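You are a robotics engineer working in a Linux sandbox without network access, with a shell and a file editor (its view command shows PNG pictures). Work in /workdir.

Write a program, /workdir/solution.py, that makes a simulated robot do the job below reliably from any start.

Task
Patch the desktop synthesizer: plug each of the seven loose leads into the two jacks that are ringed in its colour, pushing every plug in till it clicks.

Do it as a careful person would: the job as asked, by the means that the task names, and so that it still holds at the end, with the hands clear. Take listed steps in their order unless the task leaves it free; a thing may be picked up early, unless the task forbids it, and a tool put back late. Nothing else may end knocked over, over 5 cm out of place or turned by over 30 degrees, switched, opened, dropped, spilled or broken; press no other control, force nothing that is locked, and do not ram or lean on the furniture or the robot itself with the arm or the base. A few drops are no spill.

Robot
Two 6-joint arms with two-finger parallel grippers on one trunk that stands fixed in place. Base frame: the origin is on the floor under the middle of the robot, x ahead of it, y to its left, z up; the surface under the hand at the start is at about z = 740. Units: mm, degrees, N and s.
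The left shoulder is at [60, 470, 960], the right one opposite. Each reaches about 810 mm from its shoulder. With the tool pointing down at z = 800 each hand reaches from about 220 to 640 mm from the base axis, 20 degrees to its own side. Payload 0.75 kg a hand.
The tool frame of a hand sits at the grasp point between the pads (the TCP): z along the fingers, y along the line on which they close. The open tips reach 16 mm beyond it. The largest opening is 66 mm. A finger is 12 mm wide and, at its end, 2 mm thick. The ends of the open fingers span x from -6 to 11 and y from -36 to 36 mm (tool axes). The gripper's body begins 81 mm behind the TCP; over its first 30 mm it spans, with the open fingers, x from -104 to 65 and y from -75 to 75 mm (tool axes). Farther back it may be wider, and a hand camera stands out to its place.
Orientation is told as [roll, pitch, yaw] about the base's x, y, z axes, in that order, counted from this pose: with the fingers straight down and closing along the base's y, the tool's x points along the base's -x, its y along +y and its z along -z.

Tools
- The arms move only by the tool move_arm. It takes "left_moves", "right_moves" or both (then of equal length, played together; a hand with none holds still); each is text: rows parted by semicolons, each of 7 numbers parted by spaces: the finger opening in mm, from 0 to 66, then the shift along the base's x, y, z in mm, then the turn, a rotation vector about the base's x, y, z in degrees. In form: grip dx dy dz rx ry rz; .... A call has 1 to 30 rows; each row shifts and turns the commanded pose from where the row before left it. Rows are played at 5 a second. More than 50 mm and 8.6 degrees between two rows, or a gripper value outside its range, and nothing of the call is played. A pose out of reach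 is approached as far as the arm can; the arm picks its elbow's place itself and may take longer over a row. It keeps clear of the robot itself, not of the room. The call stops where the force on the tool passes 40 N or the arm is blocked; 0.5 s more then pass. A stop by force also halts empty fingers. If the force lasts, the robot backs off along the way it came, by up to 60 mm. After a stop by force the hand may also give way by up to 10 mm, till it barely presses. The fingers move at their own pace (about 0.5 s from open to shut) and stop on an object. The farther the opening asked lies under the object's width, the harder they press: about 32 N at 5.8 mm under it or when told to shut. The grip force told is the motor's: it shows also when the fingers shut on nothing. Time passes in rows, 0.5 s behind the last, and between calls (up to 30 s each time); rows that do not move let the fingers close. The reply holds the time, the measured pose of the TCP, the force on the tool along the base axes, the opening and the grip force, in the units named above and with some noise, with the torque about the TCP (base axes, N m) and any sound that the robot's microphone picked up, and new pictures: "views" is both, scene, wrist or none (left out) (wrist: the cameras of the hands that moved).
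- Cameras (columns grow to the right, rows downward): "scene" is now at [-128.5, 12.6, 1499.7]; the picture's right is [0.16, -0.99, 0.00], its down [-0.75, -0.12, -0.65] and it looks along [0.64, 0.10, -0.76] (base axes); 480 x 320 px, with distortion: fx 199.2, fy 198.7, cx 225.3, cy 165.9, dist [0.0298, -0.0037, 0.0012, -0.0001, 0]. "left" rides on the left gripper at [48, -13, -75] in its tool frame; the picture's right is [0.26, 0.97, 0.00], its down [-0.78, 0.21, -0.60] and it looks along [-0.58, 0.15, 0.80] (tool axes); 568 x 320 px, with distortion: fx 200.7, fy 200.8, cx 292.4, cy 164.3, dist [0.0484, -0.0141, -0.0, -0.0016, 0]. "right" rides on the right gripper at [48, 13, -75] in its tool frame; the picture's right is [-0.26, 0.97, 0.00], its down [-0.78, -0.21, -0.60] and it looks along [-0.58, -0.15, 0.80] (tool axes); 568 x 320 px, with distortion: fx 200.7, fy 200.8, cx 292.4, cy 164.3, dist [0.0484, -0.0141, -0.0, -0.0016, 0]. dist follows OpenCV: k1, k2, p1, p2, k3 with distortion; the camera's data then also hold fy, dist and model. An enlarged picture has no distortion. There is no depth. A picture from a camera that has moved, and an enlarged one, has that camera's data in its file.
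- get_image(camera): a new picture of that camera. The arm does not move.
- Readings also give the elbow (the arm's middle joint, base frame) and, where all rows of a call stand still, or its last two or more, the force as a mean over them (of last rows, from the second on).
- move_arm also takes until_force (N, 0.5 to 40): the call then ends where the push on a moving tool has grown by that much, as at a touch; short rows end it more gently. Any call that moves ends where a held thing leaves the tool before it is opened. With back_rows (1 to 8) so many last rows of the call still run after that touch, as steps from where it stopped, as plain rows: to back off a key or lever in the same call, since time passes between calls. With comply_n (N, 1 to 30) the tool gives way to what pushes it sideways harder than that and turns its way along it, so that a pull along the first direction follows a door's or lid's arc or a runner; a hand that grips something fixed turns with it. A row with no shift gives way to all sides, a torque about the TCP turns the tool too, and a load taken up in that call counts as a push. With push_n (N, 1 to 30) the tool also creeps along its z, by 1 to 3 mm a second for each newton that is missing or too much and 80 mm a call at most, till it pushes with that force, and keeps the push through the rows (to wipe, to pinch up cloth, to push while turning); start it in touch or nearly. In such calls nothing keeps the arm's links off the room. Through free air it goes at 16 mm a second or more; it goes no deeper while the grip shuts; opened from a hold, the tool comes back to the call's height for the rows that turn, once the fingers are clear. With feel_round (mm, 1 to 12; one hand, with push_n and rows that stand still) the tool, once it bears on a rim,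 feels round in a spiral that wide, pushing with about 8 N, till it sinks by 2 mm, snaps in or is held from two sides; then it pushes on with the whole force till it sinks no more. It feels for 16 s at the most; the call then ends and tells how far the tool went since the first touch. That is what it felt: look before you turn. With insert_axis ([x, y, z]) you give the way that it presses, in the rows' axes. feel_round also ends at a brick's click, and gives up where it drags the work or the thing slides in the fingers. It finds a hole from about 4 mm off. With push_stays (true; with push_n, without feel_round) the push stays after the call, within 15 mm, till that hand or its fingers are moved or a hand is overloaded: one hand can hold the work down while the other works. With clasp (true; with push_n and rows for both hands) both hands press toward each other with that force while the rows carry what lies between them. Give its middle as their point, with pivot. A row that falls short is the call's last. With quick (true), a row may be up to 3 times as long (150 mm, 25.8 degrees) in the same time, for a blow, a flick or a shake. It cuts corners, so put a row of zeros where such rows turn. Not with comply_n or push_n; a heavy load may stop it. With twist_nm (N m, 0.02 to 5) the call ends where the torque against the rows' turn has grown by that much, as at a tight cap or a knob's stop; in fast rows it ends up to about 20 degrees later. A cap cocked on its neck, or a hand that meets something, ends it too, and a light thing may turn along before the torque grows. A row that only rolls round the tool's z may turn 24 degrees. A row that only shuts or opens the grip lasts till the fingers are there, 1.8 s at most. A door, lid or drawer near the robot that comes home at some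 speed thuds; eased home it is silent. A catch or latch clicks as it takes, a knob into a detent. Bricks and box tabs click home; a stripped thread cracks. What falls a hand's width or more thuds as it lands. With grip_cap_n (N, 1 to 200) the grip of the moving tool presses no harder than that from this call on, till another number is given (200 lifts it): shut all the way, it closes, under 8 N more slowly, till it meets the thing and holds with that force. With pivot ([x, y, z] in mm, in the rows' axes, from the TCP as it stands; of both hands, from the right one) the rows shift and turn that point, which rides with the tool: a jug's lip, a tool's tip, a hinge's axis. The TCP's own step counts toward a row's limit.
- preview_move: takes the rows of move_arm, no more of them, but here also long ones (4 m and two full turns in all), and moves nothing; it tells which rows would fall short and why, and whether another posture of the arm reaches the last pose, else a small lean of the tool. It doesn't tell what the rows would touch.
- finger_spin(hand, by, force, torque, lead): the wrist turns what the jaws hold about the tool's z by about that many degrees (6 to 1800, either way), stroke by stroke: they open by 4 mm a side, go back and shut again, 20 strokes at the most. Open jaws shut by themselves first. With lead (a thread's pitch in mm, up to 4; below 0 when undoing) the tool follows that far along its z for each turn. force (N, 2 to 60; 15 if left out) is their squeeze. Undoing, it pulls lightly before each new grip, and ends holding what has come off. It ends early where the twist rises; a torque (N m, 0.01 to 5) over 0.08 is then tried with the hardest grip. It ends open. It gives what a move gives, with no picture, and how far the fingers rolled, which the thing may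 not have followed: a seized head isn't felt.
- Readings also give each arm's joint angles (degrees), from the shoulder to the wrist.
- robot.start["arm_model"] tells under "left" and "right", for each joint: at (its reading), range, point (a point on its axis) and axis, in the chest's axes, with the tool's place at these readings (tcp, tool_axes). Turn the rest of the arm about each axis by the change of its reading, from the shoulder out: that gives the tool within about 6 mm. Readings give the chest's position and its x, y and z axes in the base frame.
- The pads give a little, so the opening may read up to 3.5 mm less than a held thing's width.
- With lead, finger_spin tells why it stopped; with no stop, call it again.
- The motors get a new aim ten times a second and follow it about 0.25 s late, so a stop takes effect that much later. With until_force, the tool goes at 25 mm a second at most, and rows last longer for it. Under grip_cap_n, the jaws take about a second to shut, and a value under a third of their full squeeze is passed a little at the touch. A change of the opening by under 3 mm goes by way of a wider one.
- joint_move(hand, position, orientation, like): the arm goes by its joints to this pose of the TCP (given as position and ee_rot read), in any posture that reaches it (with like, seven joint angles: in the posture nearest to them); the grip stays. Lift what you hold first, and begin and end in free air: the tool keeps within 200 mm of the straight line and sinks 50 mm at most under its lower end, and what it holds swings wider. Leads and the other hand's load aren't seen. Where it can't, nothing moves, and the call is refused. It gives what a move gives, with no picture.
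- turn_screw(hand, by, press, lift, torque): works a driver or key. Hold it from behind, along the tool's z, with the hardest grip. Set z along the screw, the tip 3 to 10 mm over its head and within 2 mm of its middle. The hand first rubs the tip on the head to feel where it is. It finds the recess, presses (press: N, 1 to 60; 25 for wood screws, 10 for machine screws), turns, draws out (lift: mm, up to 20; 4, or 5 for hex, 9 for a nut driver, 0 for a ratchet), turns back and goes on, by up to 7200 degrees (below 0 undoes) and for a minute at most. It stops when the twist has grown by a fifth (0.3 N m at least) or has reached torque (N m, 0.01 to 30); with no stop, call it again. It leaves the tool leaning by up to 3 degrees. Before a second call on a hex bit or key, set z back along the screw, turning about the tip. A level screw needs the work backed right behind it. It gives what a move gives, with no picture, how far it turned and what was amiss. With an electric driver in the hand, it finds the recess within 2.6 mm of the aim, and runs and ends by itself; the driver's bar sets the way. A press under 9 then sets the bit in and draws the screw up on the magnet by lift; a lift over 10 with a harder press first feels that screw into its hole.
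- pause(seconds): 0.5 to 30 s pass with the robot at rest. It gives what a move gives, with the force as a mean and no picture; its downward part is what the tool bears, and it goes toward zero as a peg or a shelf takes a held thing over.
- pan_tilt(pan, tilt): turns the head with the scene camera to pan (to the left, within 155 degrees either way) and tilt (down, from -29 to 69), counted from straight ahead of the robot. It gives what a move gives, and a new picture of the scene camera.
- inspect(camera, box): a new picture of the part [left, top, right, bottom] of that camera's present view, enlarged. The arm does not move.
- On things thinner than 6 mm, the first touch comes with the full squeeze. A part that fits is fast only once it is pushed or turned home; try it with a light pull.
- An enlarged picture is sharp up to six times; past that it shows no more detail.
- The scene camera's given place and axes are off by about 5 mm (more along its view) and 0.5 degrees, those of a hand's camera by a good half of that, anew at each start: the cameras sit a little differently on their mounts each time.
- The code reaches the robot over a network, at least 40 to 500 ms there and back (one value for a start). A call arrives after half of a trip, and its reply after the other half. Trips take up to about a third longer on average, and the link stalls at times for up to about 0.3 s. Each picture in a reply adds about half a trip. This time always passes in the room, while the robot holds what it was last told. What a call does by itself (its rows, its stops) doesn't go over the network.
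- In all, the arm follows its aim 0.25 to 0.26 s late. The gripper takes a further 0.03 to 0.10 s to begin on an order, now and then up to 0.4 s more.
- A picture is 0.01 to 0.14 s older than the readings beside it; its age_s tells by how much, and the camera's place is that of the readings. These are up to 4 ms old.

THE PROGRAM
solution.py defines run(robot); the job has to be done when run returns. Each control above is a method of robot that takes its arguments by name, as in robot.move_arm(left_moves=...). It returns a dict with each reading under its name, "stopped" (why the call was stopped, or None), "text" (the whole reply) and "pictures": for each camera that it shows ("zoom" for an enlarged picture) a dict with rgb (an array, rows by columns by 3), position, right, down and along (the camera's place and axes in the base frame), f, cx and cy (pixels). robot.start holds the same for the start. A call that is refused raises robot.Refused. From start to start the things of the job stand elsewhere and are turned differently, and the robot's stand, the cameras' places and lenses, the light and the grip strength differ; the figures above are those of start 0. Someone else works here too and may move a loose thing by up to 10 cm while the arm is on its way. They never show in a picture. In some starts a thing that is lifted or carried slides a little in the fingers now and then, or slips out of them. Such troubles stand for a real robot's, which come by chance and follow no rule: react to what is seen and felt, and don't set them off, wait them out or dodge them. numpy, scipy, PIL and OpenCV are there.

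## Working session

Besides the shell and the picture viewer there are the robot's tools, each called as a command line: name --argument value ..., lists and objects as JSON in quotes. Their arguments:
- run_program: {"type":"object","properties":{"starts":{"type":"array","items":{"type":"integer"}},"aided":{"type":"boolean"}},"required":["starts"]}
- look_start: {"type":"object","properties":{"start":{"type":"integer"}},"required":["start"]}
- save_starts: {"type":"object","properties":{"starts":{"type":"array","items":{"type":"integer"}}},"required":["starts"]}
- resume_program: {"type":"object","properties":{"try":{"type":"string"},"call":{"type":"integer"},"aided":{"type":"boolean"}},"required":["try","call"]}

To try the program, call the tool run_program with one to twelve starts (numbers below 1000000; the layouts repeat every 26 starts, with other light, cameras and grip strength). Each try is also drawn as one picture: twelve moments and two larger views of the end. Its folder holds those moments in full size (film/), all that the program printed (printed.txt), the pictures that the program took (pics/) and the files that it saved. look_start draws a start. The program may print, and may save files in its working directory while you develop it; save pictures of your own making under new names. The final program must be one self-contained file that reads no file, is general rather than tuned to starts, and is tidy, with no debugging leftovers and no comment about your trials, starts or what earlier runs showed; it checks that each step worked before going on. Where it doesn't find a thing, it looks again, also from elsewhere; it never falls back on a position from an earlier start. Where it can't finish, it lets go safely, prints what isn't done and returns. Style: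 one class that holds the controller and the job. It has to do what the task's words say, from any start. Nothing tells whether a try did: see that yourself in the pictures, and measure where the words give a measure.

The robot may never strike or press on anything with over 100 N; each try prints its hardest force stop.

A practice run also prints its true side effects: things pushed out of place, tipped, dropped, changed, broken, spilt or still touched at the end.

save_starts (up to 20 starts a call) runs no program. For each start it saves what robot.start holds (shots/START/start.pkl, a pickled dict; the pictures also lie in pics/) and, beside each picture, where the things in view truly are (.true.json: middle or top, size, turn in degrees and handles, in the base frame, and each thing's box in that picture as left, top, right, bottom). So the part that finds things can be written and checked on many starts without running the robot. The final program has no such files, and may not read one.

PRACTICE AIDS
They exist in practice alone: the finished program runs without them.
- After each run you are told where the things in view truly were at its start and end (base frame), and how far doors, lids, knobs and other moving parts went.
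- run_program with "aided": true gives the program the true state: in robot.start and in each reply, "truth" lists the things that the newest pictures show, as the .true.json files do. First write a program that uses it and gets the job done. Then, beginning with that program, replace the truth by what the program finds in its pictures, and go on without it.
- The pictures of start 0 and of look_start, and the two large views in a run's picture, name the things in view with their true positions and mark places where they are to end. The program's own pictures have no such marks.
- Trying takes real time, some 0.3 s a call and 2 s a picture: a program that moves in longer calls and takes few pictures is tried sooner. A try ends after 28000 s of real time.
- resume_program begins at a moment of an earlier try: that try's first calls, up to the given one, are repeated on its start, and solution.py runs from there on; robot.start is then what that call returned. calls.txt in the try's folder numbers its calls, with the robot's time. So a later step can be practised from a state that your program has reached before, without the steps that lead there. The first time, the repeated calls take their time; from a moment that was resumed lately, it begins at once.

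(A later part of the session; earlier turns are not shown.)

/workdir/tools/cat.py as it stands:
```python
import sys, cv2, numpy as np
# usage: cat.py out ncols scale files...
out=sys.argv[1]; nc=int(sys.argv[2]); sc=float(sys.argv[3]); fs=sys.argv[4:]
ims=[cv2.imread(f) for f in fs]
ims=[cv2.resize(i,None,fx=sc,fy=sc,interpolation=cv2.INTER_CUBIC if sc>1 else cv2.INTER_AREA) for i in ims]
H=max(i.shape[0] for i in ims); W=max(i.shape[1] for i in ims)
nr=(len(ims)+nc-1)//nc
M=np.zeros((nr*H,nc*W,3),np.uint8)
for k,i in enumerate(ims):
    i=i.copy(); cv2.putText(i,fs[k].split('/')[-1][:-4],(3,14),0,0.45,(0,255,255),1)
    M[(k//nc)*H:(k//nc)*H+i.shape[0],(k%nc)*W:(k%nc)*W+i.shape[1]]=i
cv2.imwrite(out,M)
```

```bash
cd /workdir && cat src/c_see.py src/z_dev.py; cat tools/brief.sh; ls runs | tail -8
```

```text
def unit(v):
    return v / np.maximum(norm(v), 1e-6)[..., None]


def hsv(rgb):
    rgb = np.asarray(rgb, np.float32)
    out = cv2.cvtColor(rgb.reshape(-1, 1, 3), cv2.COLOR_RGB2HSV).reshape(rgb.shape)
    return out[..., 0], out[..., 1], out[..., 2]


def table_colour(rgb, guess):
    """The commonest colour near the guess."""
    flat = rgb.reshape(-1, 3)[::7].astype(float)
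    for tolerance in (8, 5, 4):
        near = flat[(unit(flat) @ unit(guess) > np.cos(np.radians(tolerance))) & (norm(flat) > 0.4 * norm(guess))]
        if len(near) > len(flat) / 20:
            guess = np.median(near, 0)
    return guess


def hue_window(hue, own, others):
    """One at the own hue, falling to zero about halfway to the nearest other hue on either side."""
    gaps = (np.array(others) - own) % 360
    offset = wrap(hue - own)
    return ramp(np.where(offset > 0, offset / min(gaps.min(), 75), -offset / min(360 - gaps.max(), 75)), 0.62, 0.36)


def lead_map(rgb, palette, name):
    """Three channels for a view of the table: the lead's colour, the grey of a pin, and how pale things are."""
    cast = table_colour(rgb, palette['table']) / palette['table']
    hue, saturation, value = hsv(cv2.GaussianBlur(rgb.astype(np.float32), (0, 0), 0.7))
    known = {key: hsv(colour * cast) for key, colour in palette.items()}
    hues = {key: h - BOUNCE_HUE * (key in ('orange', 'yellow')) for key, (h, _, _) in known.items() if key != 'white'}
    grey = ramp(saturation / known['table'][1], 0.85, 0.6)
    light = value / known[name][2]
    if name == 'white':
        colour = ramp(saturation / known['table'][1], 0.75, 0.55) * ramp(light, 0.33, 0.47)
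    else:
        least = 0.3 if name == 'orange' else 0.08
        colour = hue_window(hue, hues.pop(name), list(hues.values()))
        colour *= ramp(saturation / known[name][1], 0.35, 0.55) * ramp(light, least, 1.6 * least)
    return np.dstack([colour, grey, 1 - saturation / known['table'][1]]).astype(np.float32)


def patch(along, across):
    return np.array([[a, b, 0.] for a in along for b in across])


def plug_likeness(look, centres, yaws):
    """Scores lying plugs: a thick body with free sides, a cable at one end and a pin at the other."""
    def at(along, across, channel=0):
        return look(centres[:, None] + patch(along, across) @ np.swapaxes(turn(2, yaws), -1, -2))[..., channel]

    length = (-10, -5, 0, 5, 10)
    body = at(length, (-3.5, 0, 3.5)).mean(1) ** 2 * (1 - at(length, (-10, 10)).mean(1))
    neck = at((-15, -18, -21), (0,)).mean(1) * (1 - at((-19, -22), (-7, 7)).mean(1))
    nose = (1 - at((19, 22), (-5, 5)).mean(1)) * (1 - 0.7 * at((31, 35), (-1.5, 1.5)).mean(1))
    pin = np.clip(1.5 * at((18, 20, 22), (0,), 1).mean(1) - at((19, 22), (-5, 5), 1).mean(1), 0, 1)
    cable = at((-25, -29, -33, -37), np.arange(-9, 9.1, 1.5)).reshape(len(centres), 4, -1)
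    cable = np.minimum(1.5 * (cable.max(2) - cable.mean(2)), 1).mean(1)
    return body * nose * (0.4 + 0.6 * neck) * (0.4 + 0.6 * cable) * (0.5 + 0.5 * pin)


def find_plugs(maps, P):
    """Lying plugs in a 1 mm plan view of one colour: (score, middle of the body, heading of the pin), best first."""
    thick = cv2.GaussianBlur(maps[..., 0], (0, 0), 3)
    thick *= thick - cv2.GaussianBlur(maps[..., 0], (0, 0), 9) > 0.2
    seeds = P[::2, ::2][thick[::2, ::2] > 0.6]
    if not len(seeds):
        return []
    seeds = seeds[::len(seeds) // 900 + 1]
    centres, yaws = np.repeat(seeds, 36, 0), np.tile(np.arange(36) * 10., len(seeds))
    scores = plug_likeness(lambda Q: sample(maps, (Q - P[0, 0])[..., 1::-1]), centres, yaws)
    found = []
    while scores.max() > 0.3:
        near = norm(centres - centres[scores.argmax()]) < 17
        weight = np.clip(scores - 0.85 * scores.max(), 0, None) * near * (abs(wrap(yaws - yaws[scores.argmax()])) < 45)
        found.append((scores.max(), weight @ centres / weight.sum(), bearing(weight @ heading(yaws))))
        scores[near] = 0
    return found


def climb(score, spread, counts):
    """The change with the best score, by random search under a Gaussian prior."""
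    random, mean, covariance = np.random.default_rng(0), np.zeros(len(spread)), np.diag(spread ** 2)
    for count in counts:
        changes = random.multivariate_normal(mean, covariance, count)
        best = changes[np.argsort(0.5 * ((changes / spread) ** 2).sum(1) - score(changes))[:50]]
        mean, covariance = best.mean(0), np.cov(best.T) * 1.5 + np.diag((spread * 0.015) ** 2)
    return mean


def plug_rim(eye, middles, pins, swell, margin):
    """Points just inside and just outside the outline of plugs (rows) as seen from the eye."""
    along, radius, across, ahead = OUTLINE.T
    radius = radius + swell[:, None] * (radius > 5)
    centres = middles[:, None] + along[:, None] * pins[:, None]
    sight = unit(centres - eye)
    side = unit(np.cross(pins[:, None], sight))
    onward = np.cross(sight, side) * ahead[:, None]
    bulge = abs((sight * pins[:, None]).sum(-1)) * np.sqrt(1 - across ** 2)
    rim = centres + radius[..., None] * (side * across[:, None] + onward * bulge[..., None])
    outward = np.where(ahead[:, None] == 0, side * across[:, None], onward)
    return rim - margin * outward, rim + margin * outward


def fit_plug(picture, colour, shown, axes, middle, spread):
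    """Fits a plug's outline to a map of its colour, where that is not hidden.

    spread: along, across and up in mm, pitch and yaw in degrees. Gives its axes, its middle and the agreement.
    """
    def moved(changes):
        return axes @ turn(2, changes[..., 4]) @ turn(1, changes[..., 3]), middle + changes[..., :3] @ axes.T

    def agreement(changes):
        R, middles = moved(changes)
        inner, outer = (sample(image, project(picture, P))
                        for P in plug_rim(picture['position'], middles, R[..., 0], changes[:, 5], margin))
        weight = inner[..., 1] * outer[..., 1]
        return (weight * (inner[..., 0] - outer[..., 0])).sum(1), weight.sum(1)

    spread, found = np.r_[spread, 0.25], np.zeros(6)
    for margin, counts in ((1.8, (2000, 1000, 500, 500)), (0.7, (500,) * 7)):
        blur = 0.7 * margin * picture['f'] / norm(middle - picture['position'])
        image = np.dstack([cv2.GaussianBlur(colour, (0, 0), blur), shown])
        narrow = np.minimum(spread, [1.5, 1.5, 4, 8, 4, 1]) if margin < 1 else spread
        found = found + climb(lambda changes: 3 * agreement(found + changes)[0], narrow, counts)
    (total,), (weight,) = agreement(found[None])
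    return *moved(found), total / max(weight, 10) / 0.85


def plug_edges(eye):
    """The edges of a plug that show from an eye, in its own axes: points, directions, and body (0), pin (1) or tip (2)."""
    sides = np.roll(HEXAGON, -1, 0) - HEXAGON
    facing = unit(HEXAGON + sides / 2) @ eye > PLUG_RADIUS
    rows = []
    for k, (corner, side) in enumerate(zip(HEXAGON, sides)):
        if facing[k] or facing[k - 1]:
            rows += [(*corner + along * AHEAD, *AHEAD, 0) for along in np.arange(-10, 11.5, 1.5)]
        if facing[k] != (eye[0] > FRONT):
            rows += [(*corner + share * side + FRONT * AHEAD, *side / 6, 0) for share in np.linspace(0.12, 0.88, 7)]
    across = unit(np.cross(AHEAD, eye))
    end = TIP * AHEAD + TIP_RADIUS * unit(eye * [0, 1, 1]) * np.sign(TIP - eye[0])
    rows += [(*along * AHEAD + radius * across, *AHEAD, 1) for along in range(18, 24) for radius in (-PIN_RADIUS, PIN_RADIUS)]
    rows += [(*end + aside * across, *across, 2) for aside in np.linspace(-0.3, 0.3, 7)]
    rows = np.array(rows)
    return rows[:, :3], rows[:, 3:6], rows[:, 6].astype(int)


def seek_edges(picture, images, axes, middle, reach):
    """A plug's edges that show within reach of where they are expected: points, kinds, normals and pixels."""
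    points, directions, kinds = plug_edges((picture['position'] - middle) @ axes)
    uv, onward, core = (project(picture, middle + P @ axes.T)
                        for P in (points, points + 0.1 * directions, points * AHEAD - (directions[:, :1] == 0) * AHEAD))
    along = unit(onward - uv)
    normals = along[:, ::-1] * [1, -1]
    normals *= np.sign(((uv - core) * normals).sum(1))[:, None]
    steps = np.linspace(-1, 1, 41) * np.where(kinds == 2, 2.5, reach)[:, None] * picture['f'] / norm(middle - picture['position'])
    profiles = np.mean([sample(images, (uv + k * along)[:, None] + steps[..., None] * normals[:, None]) for k in (-1, 0, 1)], 0)
    slopes = np.gradient(profiles[..., :4], axis=1) / np.diff(steps)[:, :1, None]
    strength = cv2.GaussianBlur(np.where(kinds[:, None] > 0, -100 * slopes[..., 3], norm(slopes[..., :3])), (9, 1), 1.5)
    peaks, heights = strength.argmax(1), strength.max(1)
    weights = np.clip(strength - 0.6 * heights[:, None], 1e-9, None) * (abs(np.arange(41) - peaks[:, None]) < 10)
    seen = uv + normals * ((weights * steps).sum(1) / weights.sum(1))[:, None]
    good = (heights > 2.5) & (abs(peaks - 20) < 17) & (profiles[..., 4].min(1) > 0.9)
    return points[good], kinds[good], normals[good], seen[good]


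def gauge_plug(picture, pale, shown, axes, middle, spread):
    """The exact pose of a near plug from its edges: how many of them agree, its axes and its middle."""
    def moved(x):
        return axes @ turn(2, x[4]) @ turn(1, x[3]) @ turn(0, x[5]), middle + axes @ x[:3]

    def residuals(x):
        R, centre = moved(x)
        off = ((project(picture, centre + points @ R.T) - seen) * normals).sum(1)
        return np.r_[off / np.array([0.12, 0.2, 0.12])[kinds] * norm(middle - picture['position']) / picture['f'], x / spread]

    images, found = np.dstack([cv2.GaussianBlur(picture['rgb'].astype(np.float32), (0, 0), 0.6), pale, shown]), np.zeros(6)
    limit = 2.5 * np.maximum(spread, 1)
    for reach in (1.4, 1., 0.7):
        points, kinds, normals, seen = seek_edges(picture, images, *moved(found), reach)
        fit = least_squares(residuals, found, bounds=(-limit, limit), loss='cauchy', f_scale=1.5 + 6 * (reach > 1), max_nfev=12)
        found = fit.x
    return np.exp(-fit.fun[:-6] ** 2 / 2).sum(), *moved(found)


def match_plug(picture, pale, shown, axes, middle, pitch):
    """The best gauging of a plug whose roll is unknown and whose pitch is known only to so many degrees."""
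    return max((gauge_plug(picture, pale, shown, axes @ turn(1, tilt) @ turn(0, roll), middle, (3, 2, 4, pitch, 3, 20))
                for roll in range(-20, 40, 10) for tilt in (0, pitch)), key=lambda fit: fit[0])


def finger_mask(picture, fingers):
    """One where a picture is not covered by these fingers (sets of corners)."""
    shown = np.ones(picture['rgb'].shape[:2], np.float32)
    for corners in fingers:
        hull = cv2.convexHull(np.round(project(picture, corners)).astype(np.int32))
        cv2.fillConvexPoly(shown, hull, 0)
        cv2.polylines(shown, [hull], True, 0, int(2 * picture['f'] / norm(corners[0] - picture['position'])) + 1)
    return shown


def find_grid(pictures):
    """The pose of the field of jacks, as bright discs on a dark panel, and how well it shows."""
    step, pad = 2., 70
    P = plan_grid(WORKSPACE[0], WORKSPACE[1], step, TABLE + PANEL_HEIGHT)
    radius = np.hypot(*np.mgrid[-9:10, -9:10]) * step
    inner, outer = radius < RING - 1, (radius > RING + 1) & (radius < RING + 5)
    discs = cv2.filter2D(np.log(plan_view(pictures, P).max(2) + 20), -1, inner / inner.sum() - outer / outer.sum())
    rows, columns = discs.shape
    discs = np.pad(np.clip(discs, -1, 0.5), pad)
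    best = (-np.inf, None)
    for yaw in np.arange(-45, 45.1, 1.5):
        offsets = np.round(JACKS @ turn(2, yaw).T / step).astype(int) + pad
        score = sum(discs[i:i + rows, j:j + columns] for i, j, _ in offsets)
        if score.max() > best[0]:
            best = (score.max(), (turn(2, yaw), P[np.unravel_index(score.argmax(), score.shape)]))
    return best[1], best[0] / len(JACKS)


def ring_maps(rgb, palette):
    """For a view of the panel: a map of each ring colour and of the dark ground."""
    hue, saturation, value = hsv(cv2.GaussianBlur(rgb.astype(np.float32), (0, 0), 0.7))
    known = {name: hsv(colour) for name, colour in palette.items() if name != 'table'}
    light = value / np.median([v for _, _, v in known.values()])
    maps = {'dark': ramp(light, 0.55, 0.4) * ramp(saturation, 0.55, 0.4)}
    for name, (h, s, _) in known.items():
        if name == 'white':
            maps[name] = ramp(saturation, 0.42, 0.3) * ramp(light, 0.42, 0.6)
        else:
            others = [other[0] for key, other in known.items() if key not in (name, 'white')]
            maps[name] = hue_window(hue, h, others) * ramp(saturation / s, 0.45, 0.65) * ramp(light, 0.12, 0.22)
    return {name: m.astype(np.float32) for name, m in maps.items()}


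def nudged(pose, change, pivot):
    """A pose after shifts and turns (six numbers each) about a pivot."""
    R = rotmat(change[..., 3:])
    return R @ pose[0], R @ (pose[1] - pivot) + pivot + change[..., :3]


def seek_rings(picture, maps, rings, pose, pivot, spread):
    """A rough pose of the panel by random search about a guess."""
    names = list(maps)
    stack = np.stack([np.pad(maps[name], 1, constant_values=0.6 if name == 'dark' else 0.3) for name in names])
    points = np.vstack([JACKS[jack] + circle(r, 8) for jack in rings for r in (RING - 3, RING + 2.3)])
    layers = np.repeat([names.index(key) for name in rings.values() for key in (name, 'dark')], 8)
    weights = np.tile(np.repeat([1, 0.3], 8), len(rings))

    def score(changes):
        R, t = nudged(pose, changes, pivot)
        uv = project(picture, points @ np.swapaxes(R, 1, 2) + t[:, None])
        u, v = (np.clip(uv[..., k] + 1.5, 0, stack.shape[2 - k] - 1).astype(int) for k in (0, 1))
        return stack[layers, v, u] @ weights

    return nudged(pose, climb(score, spread, (2500, 2000) + (600,) * 7), pivot)


def ring_edges(picture, maps, rings, pose, reach):
    """Where the rings' outer edges show: their jacks, outward directions and pixels."""
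    value, outward = picture['rgb'].max(2).astype(np.float32), circle(1, 48)
    radii, found = RING + np.linspace(-reach - 0.8, reach + 0.8, 41), []
    for jack, name in rings.items():
        uv = project(picture, (JACKS[jack] + outward[:, None] * radii[:, None]) @ pose[0].T + pose[1])
        inside, dark = sample(maps[name], uv), sample(maps['dark'], uv)
        fall = cv2.GaussianBlur(-np.diff(sample(value, uv)), (7, 1), 1.5)
        for k in np.flatnonzero(in_view(picture, uv).all(1)):
            m = fall[k, 4:-4].argmax() + 4
            if min(inside[k, :m].max(), dark[k, m + 1:].max()) > 0.7 and fall[k, m] > 0:
                weight = np.clip(fall[k, m - 4:m + 5] - 0.4 * fall[k, m], 0, None)
                at = m + 0.5 + weight @ np.arange(-4, 5) / weight.sum()
                found.append([*JACKS[jack], *outward[k], *(np.interp(at, np.arange(41), side) for side in uv[k].T)])
    return np.split(np.array(found).reshape(-1, 8), [3, 6], 1)


def fit_rings(picture, maps, rings, pose, pivot, spread):
    """The exact pose of the panel from its rings' edges, and how many edge points agree with it."""
    limit = np.r_[4 * spread, 2]
    for reach in (2.5, 1.2):
        centres, outward, seen = ring_edges(picture, maps, rings, pose, reach)
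        if len(seen) < 25:
            return pose, 0
        ahead, behind = (project(picture, (centres + RING * outward + side * np.cross(UP, outward)) @ pose[0].T + pose[1])
                         for side in (0.1, -0.1))
        normals = unit(ahead - behind)[:, ::-1] * [1, -1]

        def residuals(x):
            R, t = nudged(pose, x[:6], pivot)
            off = project(picture, (centres + (RING + x[6]) * outward) @ R.T + t) - seen
            return np.r_[(off * normals).sum(1), 0.5 * x[:6] / spread, 2 * x[6]]

        fit = least_squares(residuals, np.zeros(7), bounds=(-limit, limit), loss='cauchy', f_scale=0.7, max_nfev=20)
        pose = nudged(pose, fit.x[:6], pivot)
    return pose, int((abs(fit.fun[:-7]) < 1).sum())


def sight_finger(picture, corners):
    """The direction in which a dark fingertip's upper corner truly shows, or None if it does not stand out."""
    half = int(0.07 * picture['f'])
    outline = project(picture, corners)
    corner = np.round(outline[2])
    drawn = np.zeros((2 * half + 1,) * 2, np.uint8)
    cv2.fillConvexPoly(drawn, cv2.convexHull(np.round((outline - corner + half) * 16).astype(np.int32)), 255, cv2.LINE_AA, 4)
    window = cv2.getRectSubPix(picture['rgb'].max(2).astype(np.float32), (4 * half + 1,) * 2, tuple(corner))
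    low, high = np.percentile(window, (8, 70))
    dark = ramp((window - low) / max(high - low, 1), 0.7, 0.3).astype(np.float32)
    likeness = cv2.matchTemplate(dark, drawn.astype(np.float32), cv2.TM_CCOEFF_NORMED)
    if likeness.max() < 0.97:
        return None
    weight = np.clip(likeness - likeness.max() + 0.02, 0, None)
    u, v = outline[2] + (np.indices(weight.shape)[::-1] * weight).sum((1, 2)) / weight.sum() - half
    return camera_axes(picture) @ unit(np.array([u - picture['cx'], v - picture['cy'], picture['f']]))


import sys, pickle, base64, time
np.set_printoptions(precision=1, suppress=True, linewidth=220, legacy='1.25')
WHY = {}
DEV = {'calls': 0, 'n': 0, 'ims': {}}
class Counted:
    def __init__(s, robot):
        s._r = robot; DEV['robot'] = s; DEV['out'] = sys.stdout; sys.stdout = open('out.txt', 'w', buffering=1); DEV['calls'] = BASE; DEV['time'] = 0; DEV['t0'] = time.time()
    def __getattr__(s, k):
        v = getattr(s._r, k)
        if k in ('start', 'Refused'): return v
        def f(**a):
            DEV['calls'] += 1; r = v(**a); DEV['time'] = r.get('time', DEV['time'])
            if r.get('heard'): say('   heard', r['heard'], k)
            for p in (r.get('pictures') or {}).values(): p['call'] = DEV['calls']
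            return r
        return f
def say(*a): print(f"{DEV['calls']:4d}", *[round(float(x), 2) if isinstance(x, (float, np.floating)) else x for x in a])
def note(kind, **k):
    for key in ('picture', 'side'):
        if key in k: k[key] = dict(k[key]); k[key]['rgb'] = cv2.imencode('.jpg', k[key]['rgb'], [cv2.IMWRITE_JPEG_QUALITY, 97, cv2.IMWRITE_JPEG_SAMPLING_FACTOR, cv2.IMWRITE_JPEG_SAMPLING_FACTOR_444])[1]
    pickle.dump((kind, DEV['calls'], k), open('notes.pkl', 'ab'))
def dots(picture, P, colour):
    im = DEV['ims'].setdefault(picture['call'], picture['rgb'][:, :, ::-1].copy())
    for old in list(DEV['ims'])[:-4]: del DEV['ims'][old]
    for u, v in project(picture, P):
        if abs(u) + abs(v) < 9000: cv2.circle(im, (int(u * 4), int(v * 4)), 4, colour, -1, cv2.LINE_AA, 2)
    cv2.imwrite(f"v{picture['call']:04d}.jpg", im)
def draw(picture, middle, axes):
    dots(picture, np.vstack([plug_rim(picture['position'], middle[None], axes[None, :, 0], np.zeros(1), 0)[0][0], middle + TIP * axes[:, 0]]), (255, 255, 0))
def draw_edges(picture, middle, axes):
    dots(picture, middle + plug_edges((picture['position'] - middle) @ axes)[0][::2] @ axes.T, (255, 255, 0))
def draw_rings(picture, panel):
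    dots(picture, (JACKS[:, None] + circle(RING, 8)).reshape(-1, 3) @ panel[0].T + panel[1], (255, 0, 255))
def draw_plan(pictures, low, high):
    cv2.imwrite(f"s{DEV['calls']:04d}.jpg", plan_view(pictures, plan_grid(low, high + 90 * np.array([1, 0]), 1., TABLE + 5))[::-1, ::-1, ::-1].astype(np.uint8))
def peek(tag):
    if PEEK: cv2.imwrite(f"p{DEV['calls'] + 1:04d}.jpg", DEV['robot'].inspect(camera='scene', box=[120, 20, 360, 180])['pictures']['zoom']['rgb'][:, :, ::-1]); say('  peek', tag)
KEYS = ('panel', 'rings', 'palette', 'offset', 'seated', 'last_seen', 'sightings', 'cast', 'names', 'eye', 'lens')
def keep(job, name):
    say(f"== {name} t={DEV['time']} real={time.time() - DEV['t0']:.0f} seated={sorted(job.seated)}")
    pickle.dump({**{k: getattr(job, k) for k in KEYS}, 'lens': {h: {**job.lens[h], 'rgb': np.zeros((320, 568, 0))} for h in HANDS}}, open(f"state{DEV['calls']:04d}.pkl", 'wb'))
def show(p):
    f = lambda q: q and f'({q.middle[0]:.0f},{q.middle[1]:.0f})@{wrap(q.yaw):.0f}'
    say(' PLAN', p.cost, p.hand, f(p.plug), p.grasp, 'jack', p.jack, *(['via', f(p.place), p.laying, 'HANG' * int(p.hang)] if p.place else []), '|', WHY.get(p.cost)); WHY.clear()
def restore(job):
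    if RESUME: job.__dict__.update(pickle.loads(base64.b64decode(RESUME)))
    return bool(RESUME)
def finish():
    lines = open('out.txt').read().split('\n'); sys.stdout = DEV['out']
    print('\n'.join([l[:110] for l in lines if l and not l[:4].strip().isdigit()] + [l for l in lines if '== end' in l]))
#!/bin/bash
grep -v " miss \|seen\|panel \|exact\|offset\|push\| tip \| spot \|azim" $1/out.txt | sed 's/array(//g; s/Plug(middle=//g; s/\([0-9]\.[0-9]\)[0-9]\{5,\}/\1/g; s/  */ /g; s/, 745.2\])//g; s/ seated=.*//; s/\.\([],]\)/\1/g; s/ move_arm//; s/stopped in row//; s/the force on the tool passed its limit//' | cut -c1-130 | grep -v " gap\| held" 
025_start0
025_start3
025_start5
025_start7
026_start0
026_start14
026_start5
026_start9
```

```bash
cd /workdir && tools/brief.sh runs/026_start5 | head -150
```

```text
 19 == blue t=4.7 real=17
 25 track [-3.9 1.1 0. ] [ 0.1 -0. -0.6] 576
 26 PLAN 0.91 right (274,8)@100 [ 40. 180. 0. 0] jack 14 | pick 0.6 trail 0.1 seat [0.2 0.3]
 47 heard snap
 50 == blue t=49.8 real=87
 56 track [-0. -0. 0] [ 0.1 -0. 0. ] 556
 56 PLAN 4.51 left (326,21)@110 [ 0. 180. -12. -24] jack 3 via (312,95)@86 [ 0. 180. 0. 0] | pick 1.7 reach 0.0 travel 0.0 lay 0.0
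 85 heard snap
 88 == orange t=97.4 real=172
 94 track [ 0. -0. 0] [ 0.1 -0. 0. ] 532
 95 PLAN 1.46 left (441,295)@10 [ 40. 180. 0. 0] jack 12 | pick 0.1 trail 1.1 seat [0.3 0.4]
 116 heard snap
 119 == orange t=135.9 real=253
 125 track [-0. 0. 0] [ 0. -0. -0] 516
 125 PLAN 4.07 left (438,211)@36 [ 40. 180. 0. -24] jack 15 | pick 2.9 trail 0.0 seat [1.1 1.6]
 146 heard snap
 149 == yellow t=173.3 real=369
 155 track [-0. 0. 0] [ 0. -0. 0] 499
 166 PLAN 4.36 left (336,125)@140 [-15. 180. -12. 24] jack 10 via (294,46)@-109 [-15. 180. 0. 0] HANG | pick 2.8 reach 0.0 travel 
 177 heard thud
 197 heard snap
 200 == yellow t=238.5 real=567
 206 track [-0. -0. 0] [ 0. -0. 0] 486
 206 PLAN 2.43 left (350,289)@90 [ 40. 180. 0. -24] jack 13 | pick 0.8 trail 0.0 seat [1.6 2.1]
 229 heard snap
 232 == purple t=279.1 real=678
 238 track [-0. 0. 0] [ 0. -0. -0] 471
 239 PLAN 3.44 left (362,219)@10 [ 15. 180. 0. 0] jack 6 via (310,296)@86 [ 15. 180. 0. 0] HANG | pick 0.0 reach 0.0 travel 0.1 la
 270 heard snap
 273 == purple t=336.1 real=798
 279 track [0. 0. 0] [ 0. -0. 0] 429
 279 PLAN 3.44 right (249,13)@-156 [ 15. 180. 0. 0] jack 16 via (295,-179)@-94 [ 15. 180. 0. 0] | pick 1.2 reach 0.0 travel 0.1 la
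 308 heard snap
 311 == white t=385.8 real=920
 317 track [-0.1 -0. 0. ] [ 0. -0. -0] 439
 319 PLAN 2.3 right (290,-342)@-170 [ 0. 180. 0. 12] jack 17 via (291,-254)@-94 [ 0. 180. 0. 0] HANG | pick 0.3 reach 0.0 travel 0
 351 heard snap
 354 == white t=447.3 real=1088
 360 track [-0. -0. 0] [ 0. -0. -0] 426
 360 PLAN 18.77 right (343,-34)@81 [ 40. 180. -12. -24] jack 8 | pick 17.8 trail 0.0 seat [0.9 1.2]
 382 heard snap
 385 == red t=489.1 real=1218
 391 track [ 0.1 -0.1 0. ] [ 0. -0. 0] 408
 393 PLAN 6.36 right (329,-487)@-160 [ 0. 0. 0. 12] jack None via (289,-279)@-94 [0. 0. 0. 0] HANG | pick 0.6 reach 0.0 travel 0.0
 409 heard thud, thud, thud
 410 == red t=528.3 real=1323
 416 track [-0. -0. 0] [ 0. -0. -0] 415
 426 == red t=528.3 real=1346
 432 track [-0. -0. 0] [ 0. -0. 0] 419
 442 == red t=528.3 real=1368
 448 track [-0. -0. 0] [ 0. -0. -0] 418
 458 == red t=528.3 real=1391
 464 track [ 0. -0. 0] [ 0. -0. -0] 420
 474 == green t=528.3 real=1414
 480 track [-0. 0. 0] [ 0. -0. 0] 418
 481 PLAN 5.39 right (418,-225)@-157 [ 0. 180. 0. 0] jack 5 via (309,45)@86 [ 0. 180. 0. 0] HANG | pick 1.5 reach 0.2 travel 0.7 l
 513 heard snap
 516 == green t=612.5 real=1606
 522 track [-0. -0. 0] [ 0. -0. 0] 383
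 522 PLAN 2.86 right (308,-211)@-90 [ 0. 180. 0. 0] jack 1 via (284,-128)@-94 [ 0. 180. 0. 0] | pick 0.1 reach 0.0 travel 0.0 lay 
 551 heard snap
 554 == red t=661.2 real=1731
 560 track [ 0. -0. 0] [ 0. -0. -0] 398
 570 == red t=661.2 real=1747
 576 track [0. 0. 0] [ 0. -0. 0] 395
 586 == red t=661.2 real=1766
 592 track [0. 0. 0] [ 0. -0. -0] 394
 602 == red t=661.2 real=1786
 608 track [-0. -0. 0] [ 0. -0. -0] 396
 618 == end t=661.2 real=1806
```

```bash
cd /workdir && awk '$1>=385 && $1<=420' runs/026_start5/out.txt | cut -c1-260; ls runs/026_start5 | tr '\n' ' ' | cut -c1-3000; ls runs/026_start5/film
```

```text
 385 == red t=489.1 real=1218 seated=[3, 6, 8, 10, 12, 13, 14, 15, 16, 17]
 391   track [ 0.1 -0.1  0. ] [ 0. -0.  0.] 408
 393   seen red [(1.0, array([ 317., -450.,  745.]), -160), (1.0, array([ 329., -487.,  745.]), -160)]
 393  PLAN 6.36 right (329,-487)@-160 [ 0.  0.  0. 12.] jack None via (289,-279)@-94 [0. 0. 0. 0.] HANG | pick 0.6 reach 0.0 travel 0.0 lay 0.0 turn 0.5 bare 0.0 move 2.4 pass 2.8 seat 1.1
 395     miss [-0.8  1.3 -1.6] [ -2.8   8.9 132.2  -0.3  38.8 145.3] [-4.9, 1.4, 2.2]
 397    spot [ 316.8 -491.   752.5] -161.98 pitch 11.93 agree 0.89 mount [ 4.3  2.1 -1. ]
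 398     miss [-0.4  1.1 -1.6] [ -3.6  11.9 137.7  -0.2  30.5 146.3] [1.7, 0.8, 2.6]
 400    spot [ 318.3 -492.3  753.8] -161.92 pitch 15.69 agree 0.91 mount [ 4.3  2.1 -1.1]
 400    exact [ 6.2 -0.1 -6.4] pitch 1.66 count 85
 400    offset [-15.2  -6.1   0.8]
 401     miss [-0.6  0.8  0.5] [ -5.1  16.  141.   -0.1  23.3 145.2] [2.2, 1.7, 11.2]
 402    gap 9.2
 403    held [-1.1  0.3  2.4] pitch 0.66 count 43 needed 25 angle 89.34 
 404     miss [-1.  -1.1 -0.6] [ -5.5 -63.4 138.5   1.2  23.  144. ] [-1.7, -0.4, -3.6]
 405     miss [-1.1  0.2 -0. ] [ 65.3   3.2  80.7  -0.1  32.5 134.3] [-3.9, -8.2, -5.7]
 406     miss [-1.2  0.1 -1.2] [ 40.8  13.6 134.6  -0.2  32.3 134. ] [0.6, 2.1, 2.8]
 407     miss [-0.9 -0.7  4.1] [ 40.7  18.7 134.9  -0.2  26.6 134.4] [-4.4, -4.1, 31.0]
 409    heard thud, thud, thud move_arm
 409     miss [ 1.2 -2.2  2. ] [ 39.9 -36.2 147.6  -0.2  25.7 134.6] [1.5, -1.8, -4.5]
 410 == red t=528.3 real=1323 seated=[3, 6, 8, 10, 12, 13, 14, 15, 16, 17]
 416   track [-0. -0.  0.] [ 0. -0. -0.] 415
 416   seen red []
calls.txt film film.png notes.pkl out.txt pics printed.txt s0025.jpg s0056.jpg s0094.jpg s0125.jpg s0155.jpg s0206.jpg s0238.jpg s0279.jpg s0317.jpg s0360.jpg s0391.jpg s0416.jpg s0432.jpg s0448.jpg s0464.jpg s0480.jpg s0522.jpg s0560.jpg s0576.jpg s0592.jpg s0608.jpg s0624.jpg solution.py state0019.pkl state0050.pkl state0088.pkl state0119.pkl state0149.pkl state0200.pkl state0232.pkl state0273.pkl state0311.pkl state0354.pkl state0385.pkl state0410.pkl state0426.pkl state0442.pkl state0458.pkl state0474.pkl state0516.pkl state0554.pkl state0570.pkl state0586.pkl state0602.pkl state0618.pkl v0030.jpg v0033.jpg v0036.jpg v0038.jpg v0042.jpg v0060.jpg v0063.jpg v0066.jpg v0071.jpg v0074.jpg v0076.jpg v0080.jpg v0099.jpg v0102.jpg v0105.jpg v0107.jpg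 v0111.jpg v0129.jpg v0132.jpg v0135.jpg v0137.jpg v0141.jpg v0170.jpg v0173.jpg v0176.jpg v0183.jpg v0186.jpg v0188.jpg v0192.jpg v0210.jpg v0213.jpg v0216.jpg v0218.jpg v0222.jpg v0243.jpg v0246.jpg v0249.jpg v0256.jpg v0259.jpg v0261.jpg v0265.jpg v0283.jpg v0286.jpg v0289.jpg v0294.jpg v0297.jpg v0299.jpg v0303.jpg v0323.jpg v0326.jpg v0336.jpg v0339.jpg v0341.jpg v0345.jpg v0364.jpg v0367.jpg v0370.jpg v0372.jpg v0376.jpg v0397.jpg v0400.jpg v0403.jpg v0485.jpg v0488.jpg v0491.jpg v0498.jpg v0501.jpg v0503.jpg v0507.jpg v0526.jpg v0529.jpg v0532.jpg v0537.jpg v0540.jpg v0542.jpg v0546.jpg 
00_0s.png
01_39s.png
02_62s.png
03_98s.png
04_125s.png
05_177s.png
06_222s.png
07_308s.png
08_380s.png
09_526s.png
10_618s.png
11_686s.png
```

```bash
cd /workdir && python3 tools/cat.py tmp/a.png 2 1 runs/026_start5/s0391.jpg runs/026_start5/s0416.jpg && python3 tools/cat.py tmp/b.png 2 1 runs/026_start5/film/09_526s.png runs/026_start5/film/08_380s.png; cat runs/026_start5/printed.txt | head -40; grep -n "^40[3-9]\|^ 40[3-9]" runs/026_start5/calls.txt | cut -c1-300
```

```text
red lead: no loose plug is to be seen
red lead: no loose plug is to be seen
red lead: no loose plug is to be seen
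red lead: no loose plug is to be seen
red lead: no loose plug is to be seen
red lead: no loose plug is to be seen
red lead: no loose plug is to be seen
red lead: no loose plug is to be seen
 618 == end t=661.2 real=1806 seated=[1, 3, 5, 6, 8, 10, 12, 13, 14, 15, 16, 17]
403:403 506.0 s inspect
404:404 510.0 s move_arm
405:405 515.1 s move_arm
406:406 520.6 s move_arm
407:407 522.2 s move_arm
408:408 523.3 s move_arm
409:409 525.7 s move_arm
```

View /workdir/tmp/a.png

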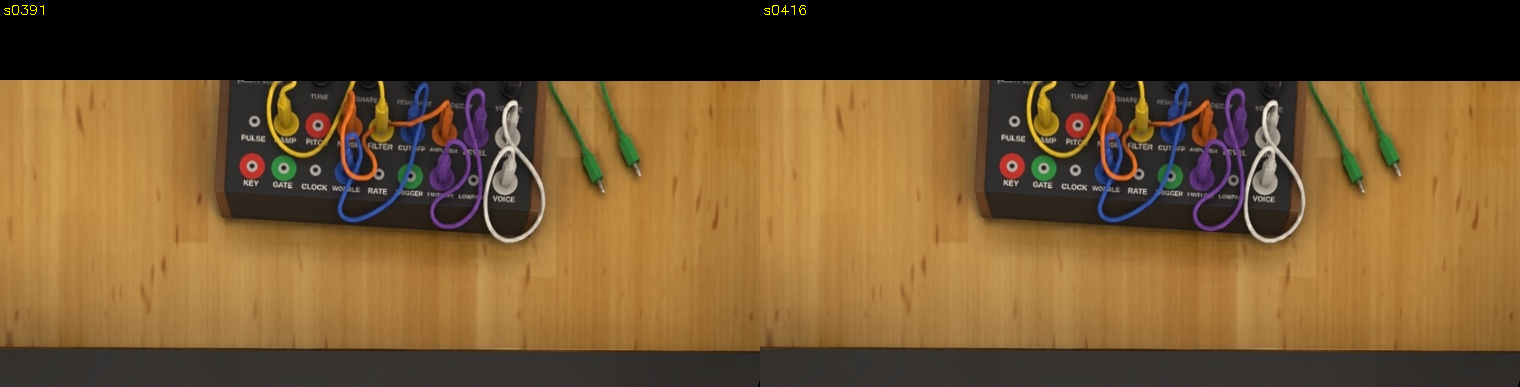

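View /workdir/tmp/b.png

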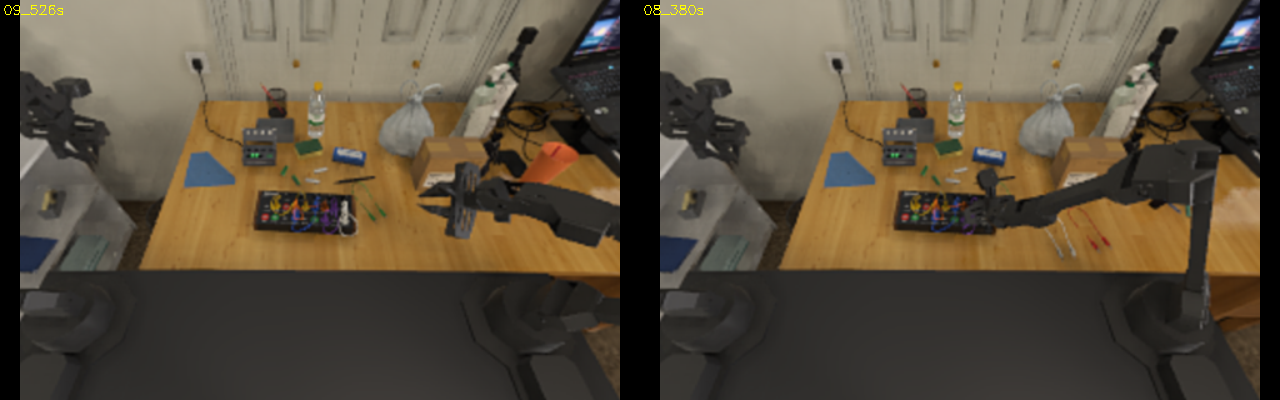

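```bash
cd /workdir && python3 tools/cat.py tmp/a.png 3 0.9 runs/026_start5/v0397.jpg runs/026_start5/v0400.jpg runs/026_start5/v0403.jpg; for s in 0 9 14; do echo "#### $s"; tools/brief.sh runs/026_start$s | grep -v "track\|heard snap\|=="; done
```

```text
#### 0
 21 PLAN 1.72 right (346,-66)@70 [ 15. 180. 0. 0] jack 14 via (335,48)@97 [ 15. 180. 0. 0] HANG | pick 0.3 reach 0.0 travel 0.0 la
 53 MISS slide -0.5 at [ 1.2 2.9 -0. ] next [0. 0. 0]
 63 MISS slide -0.2 at [ 1. 2.2 -0. ] next [ 0. -0.5 0. ]
 81 PLAN 2.85 right (368,-219)@-120 [ 15. 180. 0. 0] jack 3 via (345,-152)@-83 [ 15. 180. 0. 0] | pick 0.5 reach 0.0 travel 0.0 la
 120 PLAN 3.14 left (365,366)@-30 [ 40. 180. 0. -12] jack 12 via (360,-150)@-83 [ 40. 180. 0. 0] HANG | pick 1.2 reach 0.0 travel 
 152 MISS slide -0.34 at [-0.2 -2.4 -0. ] next [0. 0.5 0. ]
 171 PLAN 1.82 right (340,128)@110 [ 40. 180. 0. -24] jack 15 | pick 1.6 trail 0.0 seat [0.2 0.3]
 193 MISS slide -2.5 at [-1.9 1.9 0. ] next [0.5 0. 0. ]
 203 MISS slide 0.85 at [ 3.4 3.7 -0. ] next [ 0. -0.5 0. ]
 213 MISS slide -0.28 at [2.2 0.8 0. ] next [-0.5 -0.5 0. ]
 223 MISS slide -0.59 at [0.5 0.2 0. ] next [-1. -1.5 0. ]
 233 MISS slide 0.18 at [ 1.1 2.3 -0. ] next [-1. -1.5 0. ]
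 253 PLAN 2.56 left (344,296)@-23 [ 35. 180. 0. -24] jack 10 via (305,45)@-113 [ 35. 180. 0. 0] HANG | pick 0.9 reach 0.0 travel 0
 264 heard thud
 293 PLAN 4.29 left (378,254)@140 [-15. 0. 12. 0] jack None via (322,147)@97 [-15. 0. 0. 0] | pick 0.4 reach 0.0 travel 0.0 lay 0.
 314 PLAN 1.06 right (322,147)@100 [ 40. 180. 0. 0] jack 13 | pick 0.1 trail 0.0 seat [0.9 1.3]
 336 MISS slide -1.47 at [1. 2.2 0. ] next [ 0. -0.5 0. ]
 356 PLAN 3.28 left (510,237)@25 [ 40. 180. 0. -12] jack 6 via (360,-150)@-83 [ 40. 180. 0. 0] HANG | pick 0.2 reach 0.0 travel 1.
 398 PLAN 0.33 right (332,25)@90 [ 40. 180. 0. 0] jack 16 | pick 0.1 trail 0.0 seat [0.2 0.3]
 420 MISS slide -1.24 at [-2.1 1.6 0. ] next [0.5 0. 0. ]
 439 PLAN 3.71 right (398,-368)@-161 [-15. 0. 12. -12] jack None via (314,-30)@97 [-15. 0. 0. 0] HANG | pick 0.8 reach 0.0 travel 
 462 PLAN 0.21 right (349,-327)@-70 [ 40. 180. 0. 0] jack 17 | pick 0.0 trail 0.0 seat [0.2 0.3]
 492 PLAN 2.07 right (338,-37)@130 [ 0. 180. 0. 0] jack 8 via (324,-104)@127 [ 0. 180. 0. 0] | pick 0.0 reach 0.0 travel 0.0 lay 0
 532 PLAN 6.9 right (482,-456)@-154 [-15. 0. 0. 0] jack None via (360,-276)@-83 [-15. 0. 0. 0] HANG | pick 0.6 reach 0.0 travel 0.
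 547 STOP  1 (right hand):  at 51 N (the reading
 556 PLAN 2.47 right (356,-274)@-90 [ 40. 180. 0. 0] jack 0 | pick 0.4 trail 1.0 seat [1.1 1.3]
 586 PLAN 3.48 left (337,36)@-50 [ 40. 180. 12. -12] jack 11 | pick 2.3 trail 0.0 seat [1.2 1.6]
 617 PLAN 4.24 right (471,-229)@-155 [-15. 180. 0. 12] jack 5 via (296,-7)@112 [-15. 180. 0. 0] HANG | pick 1.1 reach 0.0 travel 0
 662 MISS slide -2.5 at [-1. 2. -1.2] next [ 0.5 -0.5 0. ]
 672 MISS slide -1.35 at [1.7 2.2 0. ] next [ 0. -0.5 0. ]
 682 MISS slide -0.07 at [1.5 2. 0. ] next [ 0. -0.5 0. ]
 692 MISS slide -0.0 at [1.5 2.3 0. ] next [ 0. -0.5 0. ]
 702 MISS slide -0.16 at [1.5 1.5 0. ] next [ 0. -1. 0]
 712 MISS slide 0.1 at [ 2.1 2.1 -0. ] next [ 0. -1. 0]
green lead: the plug has not clicked in
 724 PLAN 2.01 right (301,-13)@110 [ 40. 180. 0. 0] jack 5 | pick 0.2 trail 0.0 seat [1.8 2. ]
 754 PLAN 2.98 right (360,-231)@-150 [ 0. 180. 0. 0] jack 1 via (333,-178)@-98 [ 0. 180. 0. 0] | pick 0.2 reach 0.0 travel 0.1 lay
 784 MISS slide -0.03 at [ 1.1 4.6 -0. ] next [0. 0. 0]
#### 9
 24 PLAN 0.37 left (315,114)@70 [ 40. 180. 0. 0] jack 14 | pick 0.1 trail 0.0 seat [0.3 0.5]
 32 TEXT time: 22.5 | left_position: [321.8, 106.4, 761.6] | left_ee_rot: [0.4, 40.4, -109.8] | left_ft_force: [-3.9, -0.2, 15.9] 
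 40 PLAN 1.6 right (315,113)@70 [ 40. 180. 0. 24] jack 14 | pick 1.3 trail 0.0 seat [0.3 0.4]
 70 PLAN 6.44 left (380,88)@100 [ 35. 180. -12. -24] jack 3 | pick 5.3 trail 0.0 seat [1. 1.1]
 102 PLAN 2.22 left (500,382)@10 [ 40. 180. 0. 0] jack 12 via (338,-130)@-95 [ 40. 180. 0. 0] HANG | pick 0.1 reach 0.0 travel 0.9
orange lead: the plug has not clicked in
 211 PLAN 1.68 right (344,-109)@-130 [ 0. 180. 12. 0] jack 15 via (333,-180)@-95 [ 0. 180. 0. 0] | pick 0.6 reach 0.0 travel 0.1 l
 250 PLAN 19.57 left (383,-7)@80 [ 25. 180. -12. -24] jack 12 via (356,69)@55 [ 25. 180. 0. 0] | pick 16.2 reach 0.0 travel 0.0 la
 259 STOP  2 (left hand):  at 40 N (the readings
 281 MISS slide 2.5 at [ 2.4 -3.6 0.4] next [0. 0. 0]
 291 MISS slide 1.03 at [ 1.8 -1.1 0. ] next [-0.5 0.5 0. ]
 310 PLAN 1.26 left (496,335)@40 [ 40. 180. 0. 0] jack 10 | pick 0.1 trail 1.0 seat [0.2 0.3]
 340 PLAN 4.83 left (522,272)@80 [ 15. 180. -12. -12] jack 13 via (400,215)@55 [ 15. 180. 0. 0] | pick 1.1 reach 0.0 travel 0.0 la
 379 PLAN 4.07 left (319,169)@0 [ 0. 180. 0. 0] jack 6 via (362,294)@85 [ 0. 180. 0. 0] HANG | pick 0.1 reach 0.0 travel 0.1 lay 0
 419 PLAN 1.02 right (327,42)@70 [ 40. 180. 0. 24] jack 16 | pick 0.8 trail 0.0 seat [0.2 0.3]
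 450 PLAN 2.31 right (340,-305)@-160 [ 0. 180. 0. 12] jack 17 via (371,-259)@-80 [ 0. 180. 0. 0] HANG | pick 0.3 reach 0.0 travel 
 490 PLAN 2.12 right (342,1)@90 [ 35. 180. 0. -12] jack 8 | pick 1.0 trail 0.0 seat [0.9 1.1]
 523 PLAN 6.34 right (465,-420)@-170 [-35. 0. -12. 0] jack None via (307,-304)@-95 [-35. 0. 0. 0] HANG | pick 0.9 reach 0.0 travel
 546 PLAN 2.49 right (306,-305)@-90 [ 40. 180. 0. 0] jack 0 | pick 0.4 trail 1.0 seat [1.1 1.3]
 576 PLAN 2.14 left (321,26)@-54 [ 40. 180. 0. -24] jack 11 | pick 1.3 trail 0.0 seat [0.9 1.2]
 615 PLAN 4.16 right (359,-285)@150 [ 0. 180. 0. -24] jack 5 via (309,48)@100 [ 0. 180. 0. 0] HANG | pick 0.7 reach 0.0 travel 0.1
 655 PLAN 2.0 right (352,-223)@-90 [ 35. 180. 0. 24] jack 1 | pick 0.7 trail 0.0 seat [1.1 1.3]
#### 14
 16 PLAN 0.29 right (358,-29)@90 [ 40. 180. 0. 0] jack 14 | pick 0.0 trail 0.0 seat [0.2 0.3]
 42 PLAN 5.47 right (423,-22)@110 [ 40. 180. -12. -24] jack 3 | pick 4.4 trail 0.0 seat [1. 1.1]
 70 PLAN 3.95 left (430,250)@10 [ 35. 180. 0. 0] jack 12 via (348,-113)@-112 [ 35. 180. 12. 0] HANG | pick 0.0 reach 0.0 travel 0.
 108 PLAN 5.04 left (429,86)@120 [-15. 0. 0. -12] jack None via (393,-6)@98 [-15. 0. 0. 0] | pick 2.0 reach 0.0 travel 0.0 lay 0.0
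 116 PLAN 5.11 left (429,85)@120 [ 0. 180. 0. 0] jack None via (389,19)@98 [ 0. 180. 0. 0] | pick 2.0 reach 0.0 travel 0.0 lay 0.0
orange lead: the fingers do not hold the plug
 130 PLAN 6.26 left (419,93)@140 [ 0. 180. 0. 12] jack None via (378,-8)@98 [ 0. 180. -12. 0] | pick 2.4 reach 0.0 travel 0.0 lay 
 147 PLAN 0.43 right (374,-9)@101 [ 35. 180. 0. 0] jack 15 | pick 0.1 trail 0.0 seat [0.2 0.3]
 174 PLAN 0.31 left (583,172)@20 [ 40. 180. 0. 0] jack 10 | pick 0.0 trail 0.0 seat [0.3 0.5]
 209 PLAN 5.33 left (596,118)@30 [ 15. 180. -12. 0] jack None via (434,127)@68 [ 15. 180. 0. 0] | pick 0.4 reach 0.0 travel 0.1 la
 226 PLAN 2.23 right (429,128)@90 [ 40. 180. 0. -12] jack 13 | pick 0.8 trail 0.0 seat [1.5 1.3]
 254 PLAN 1.77 right (379,44)@40 [ 25. 180. 0. 0] jack 16 via (425,-329)@-82 [ 25. 180. 0. 0] HANG | pick 0.0 reach 0.0 travel 0.3
 290 PLAN 1.95 right (432,-109)@80 [ 40. 180. 0. -12] jack 6 | pick 1.0 trail 0.0 seat [1. 1.1]
 317 PLAN 3.55 right (461,-496)@165 [-15. 0. 12. 0] jack None via (366,-237)@143 [-15. 0. 0. 0] HANG | pick 0.2 reach 0.0 travel 0
 344 PLAN 0.28 right (600,-388)@-20 [ 40. 180. 0. 0] jack 17 | pick 0.1 trail 0.0 seat [0.2 0.3]
 371 PLAN 1.6 right (356,-237)@164 [ 40. 180. 0. -24] jack 8 | pick 0.7 trail 0.0 seat [0.9 1.1]
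 426 PLAN 5.84 right (446,-593)@-150 [ 0. 0. 12. 0] jack None via (389,26)@95 [ 0. 0. -12. 0] HANG | pick 1.0 reach 0.0 travel 1.0
 447 PLAN 2.35 right (396,-252)@-120 [ 0. 180. 0. 0] jack 0 via (377,-176)@-85 [ 0. 180. 0. 0] | pick 0.2 reach 0.0 travel 0.0 lay
 483 PLAN 3.68 left (404,50)@140 [ 0. 180. 0. 12] jack 11 via (392,152)@80 [ 0. 180. 0. 0] | pick 0.5 reach 0.0 travel 0.2 lay 0.0
 520 PLAN 2.92 right (379,-380)@-170 [ 0. 180. 0. 0] jack 5 via (359,23)@95 [ 0. 180. 0. 0] HANG | pick 0.1 reach 0.0 travel 0.6 l
 559 PLAN 1.2 right (389,-273)@-90 [ 40. 180. 0. 0] jack 1 | pick 0.1 trail 0.0 seat [1.1 1.2]
```

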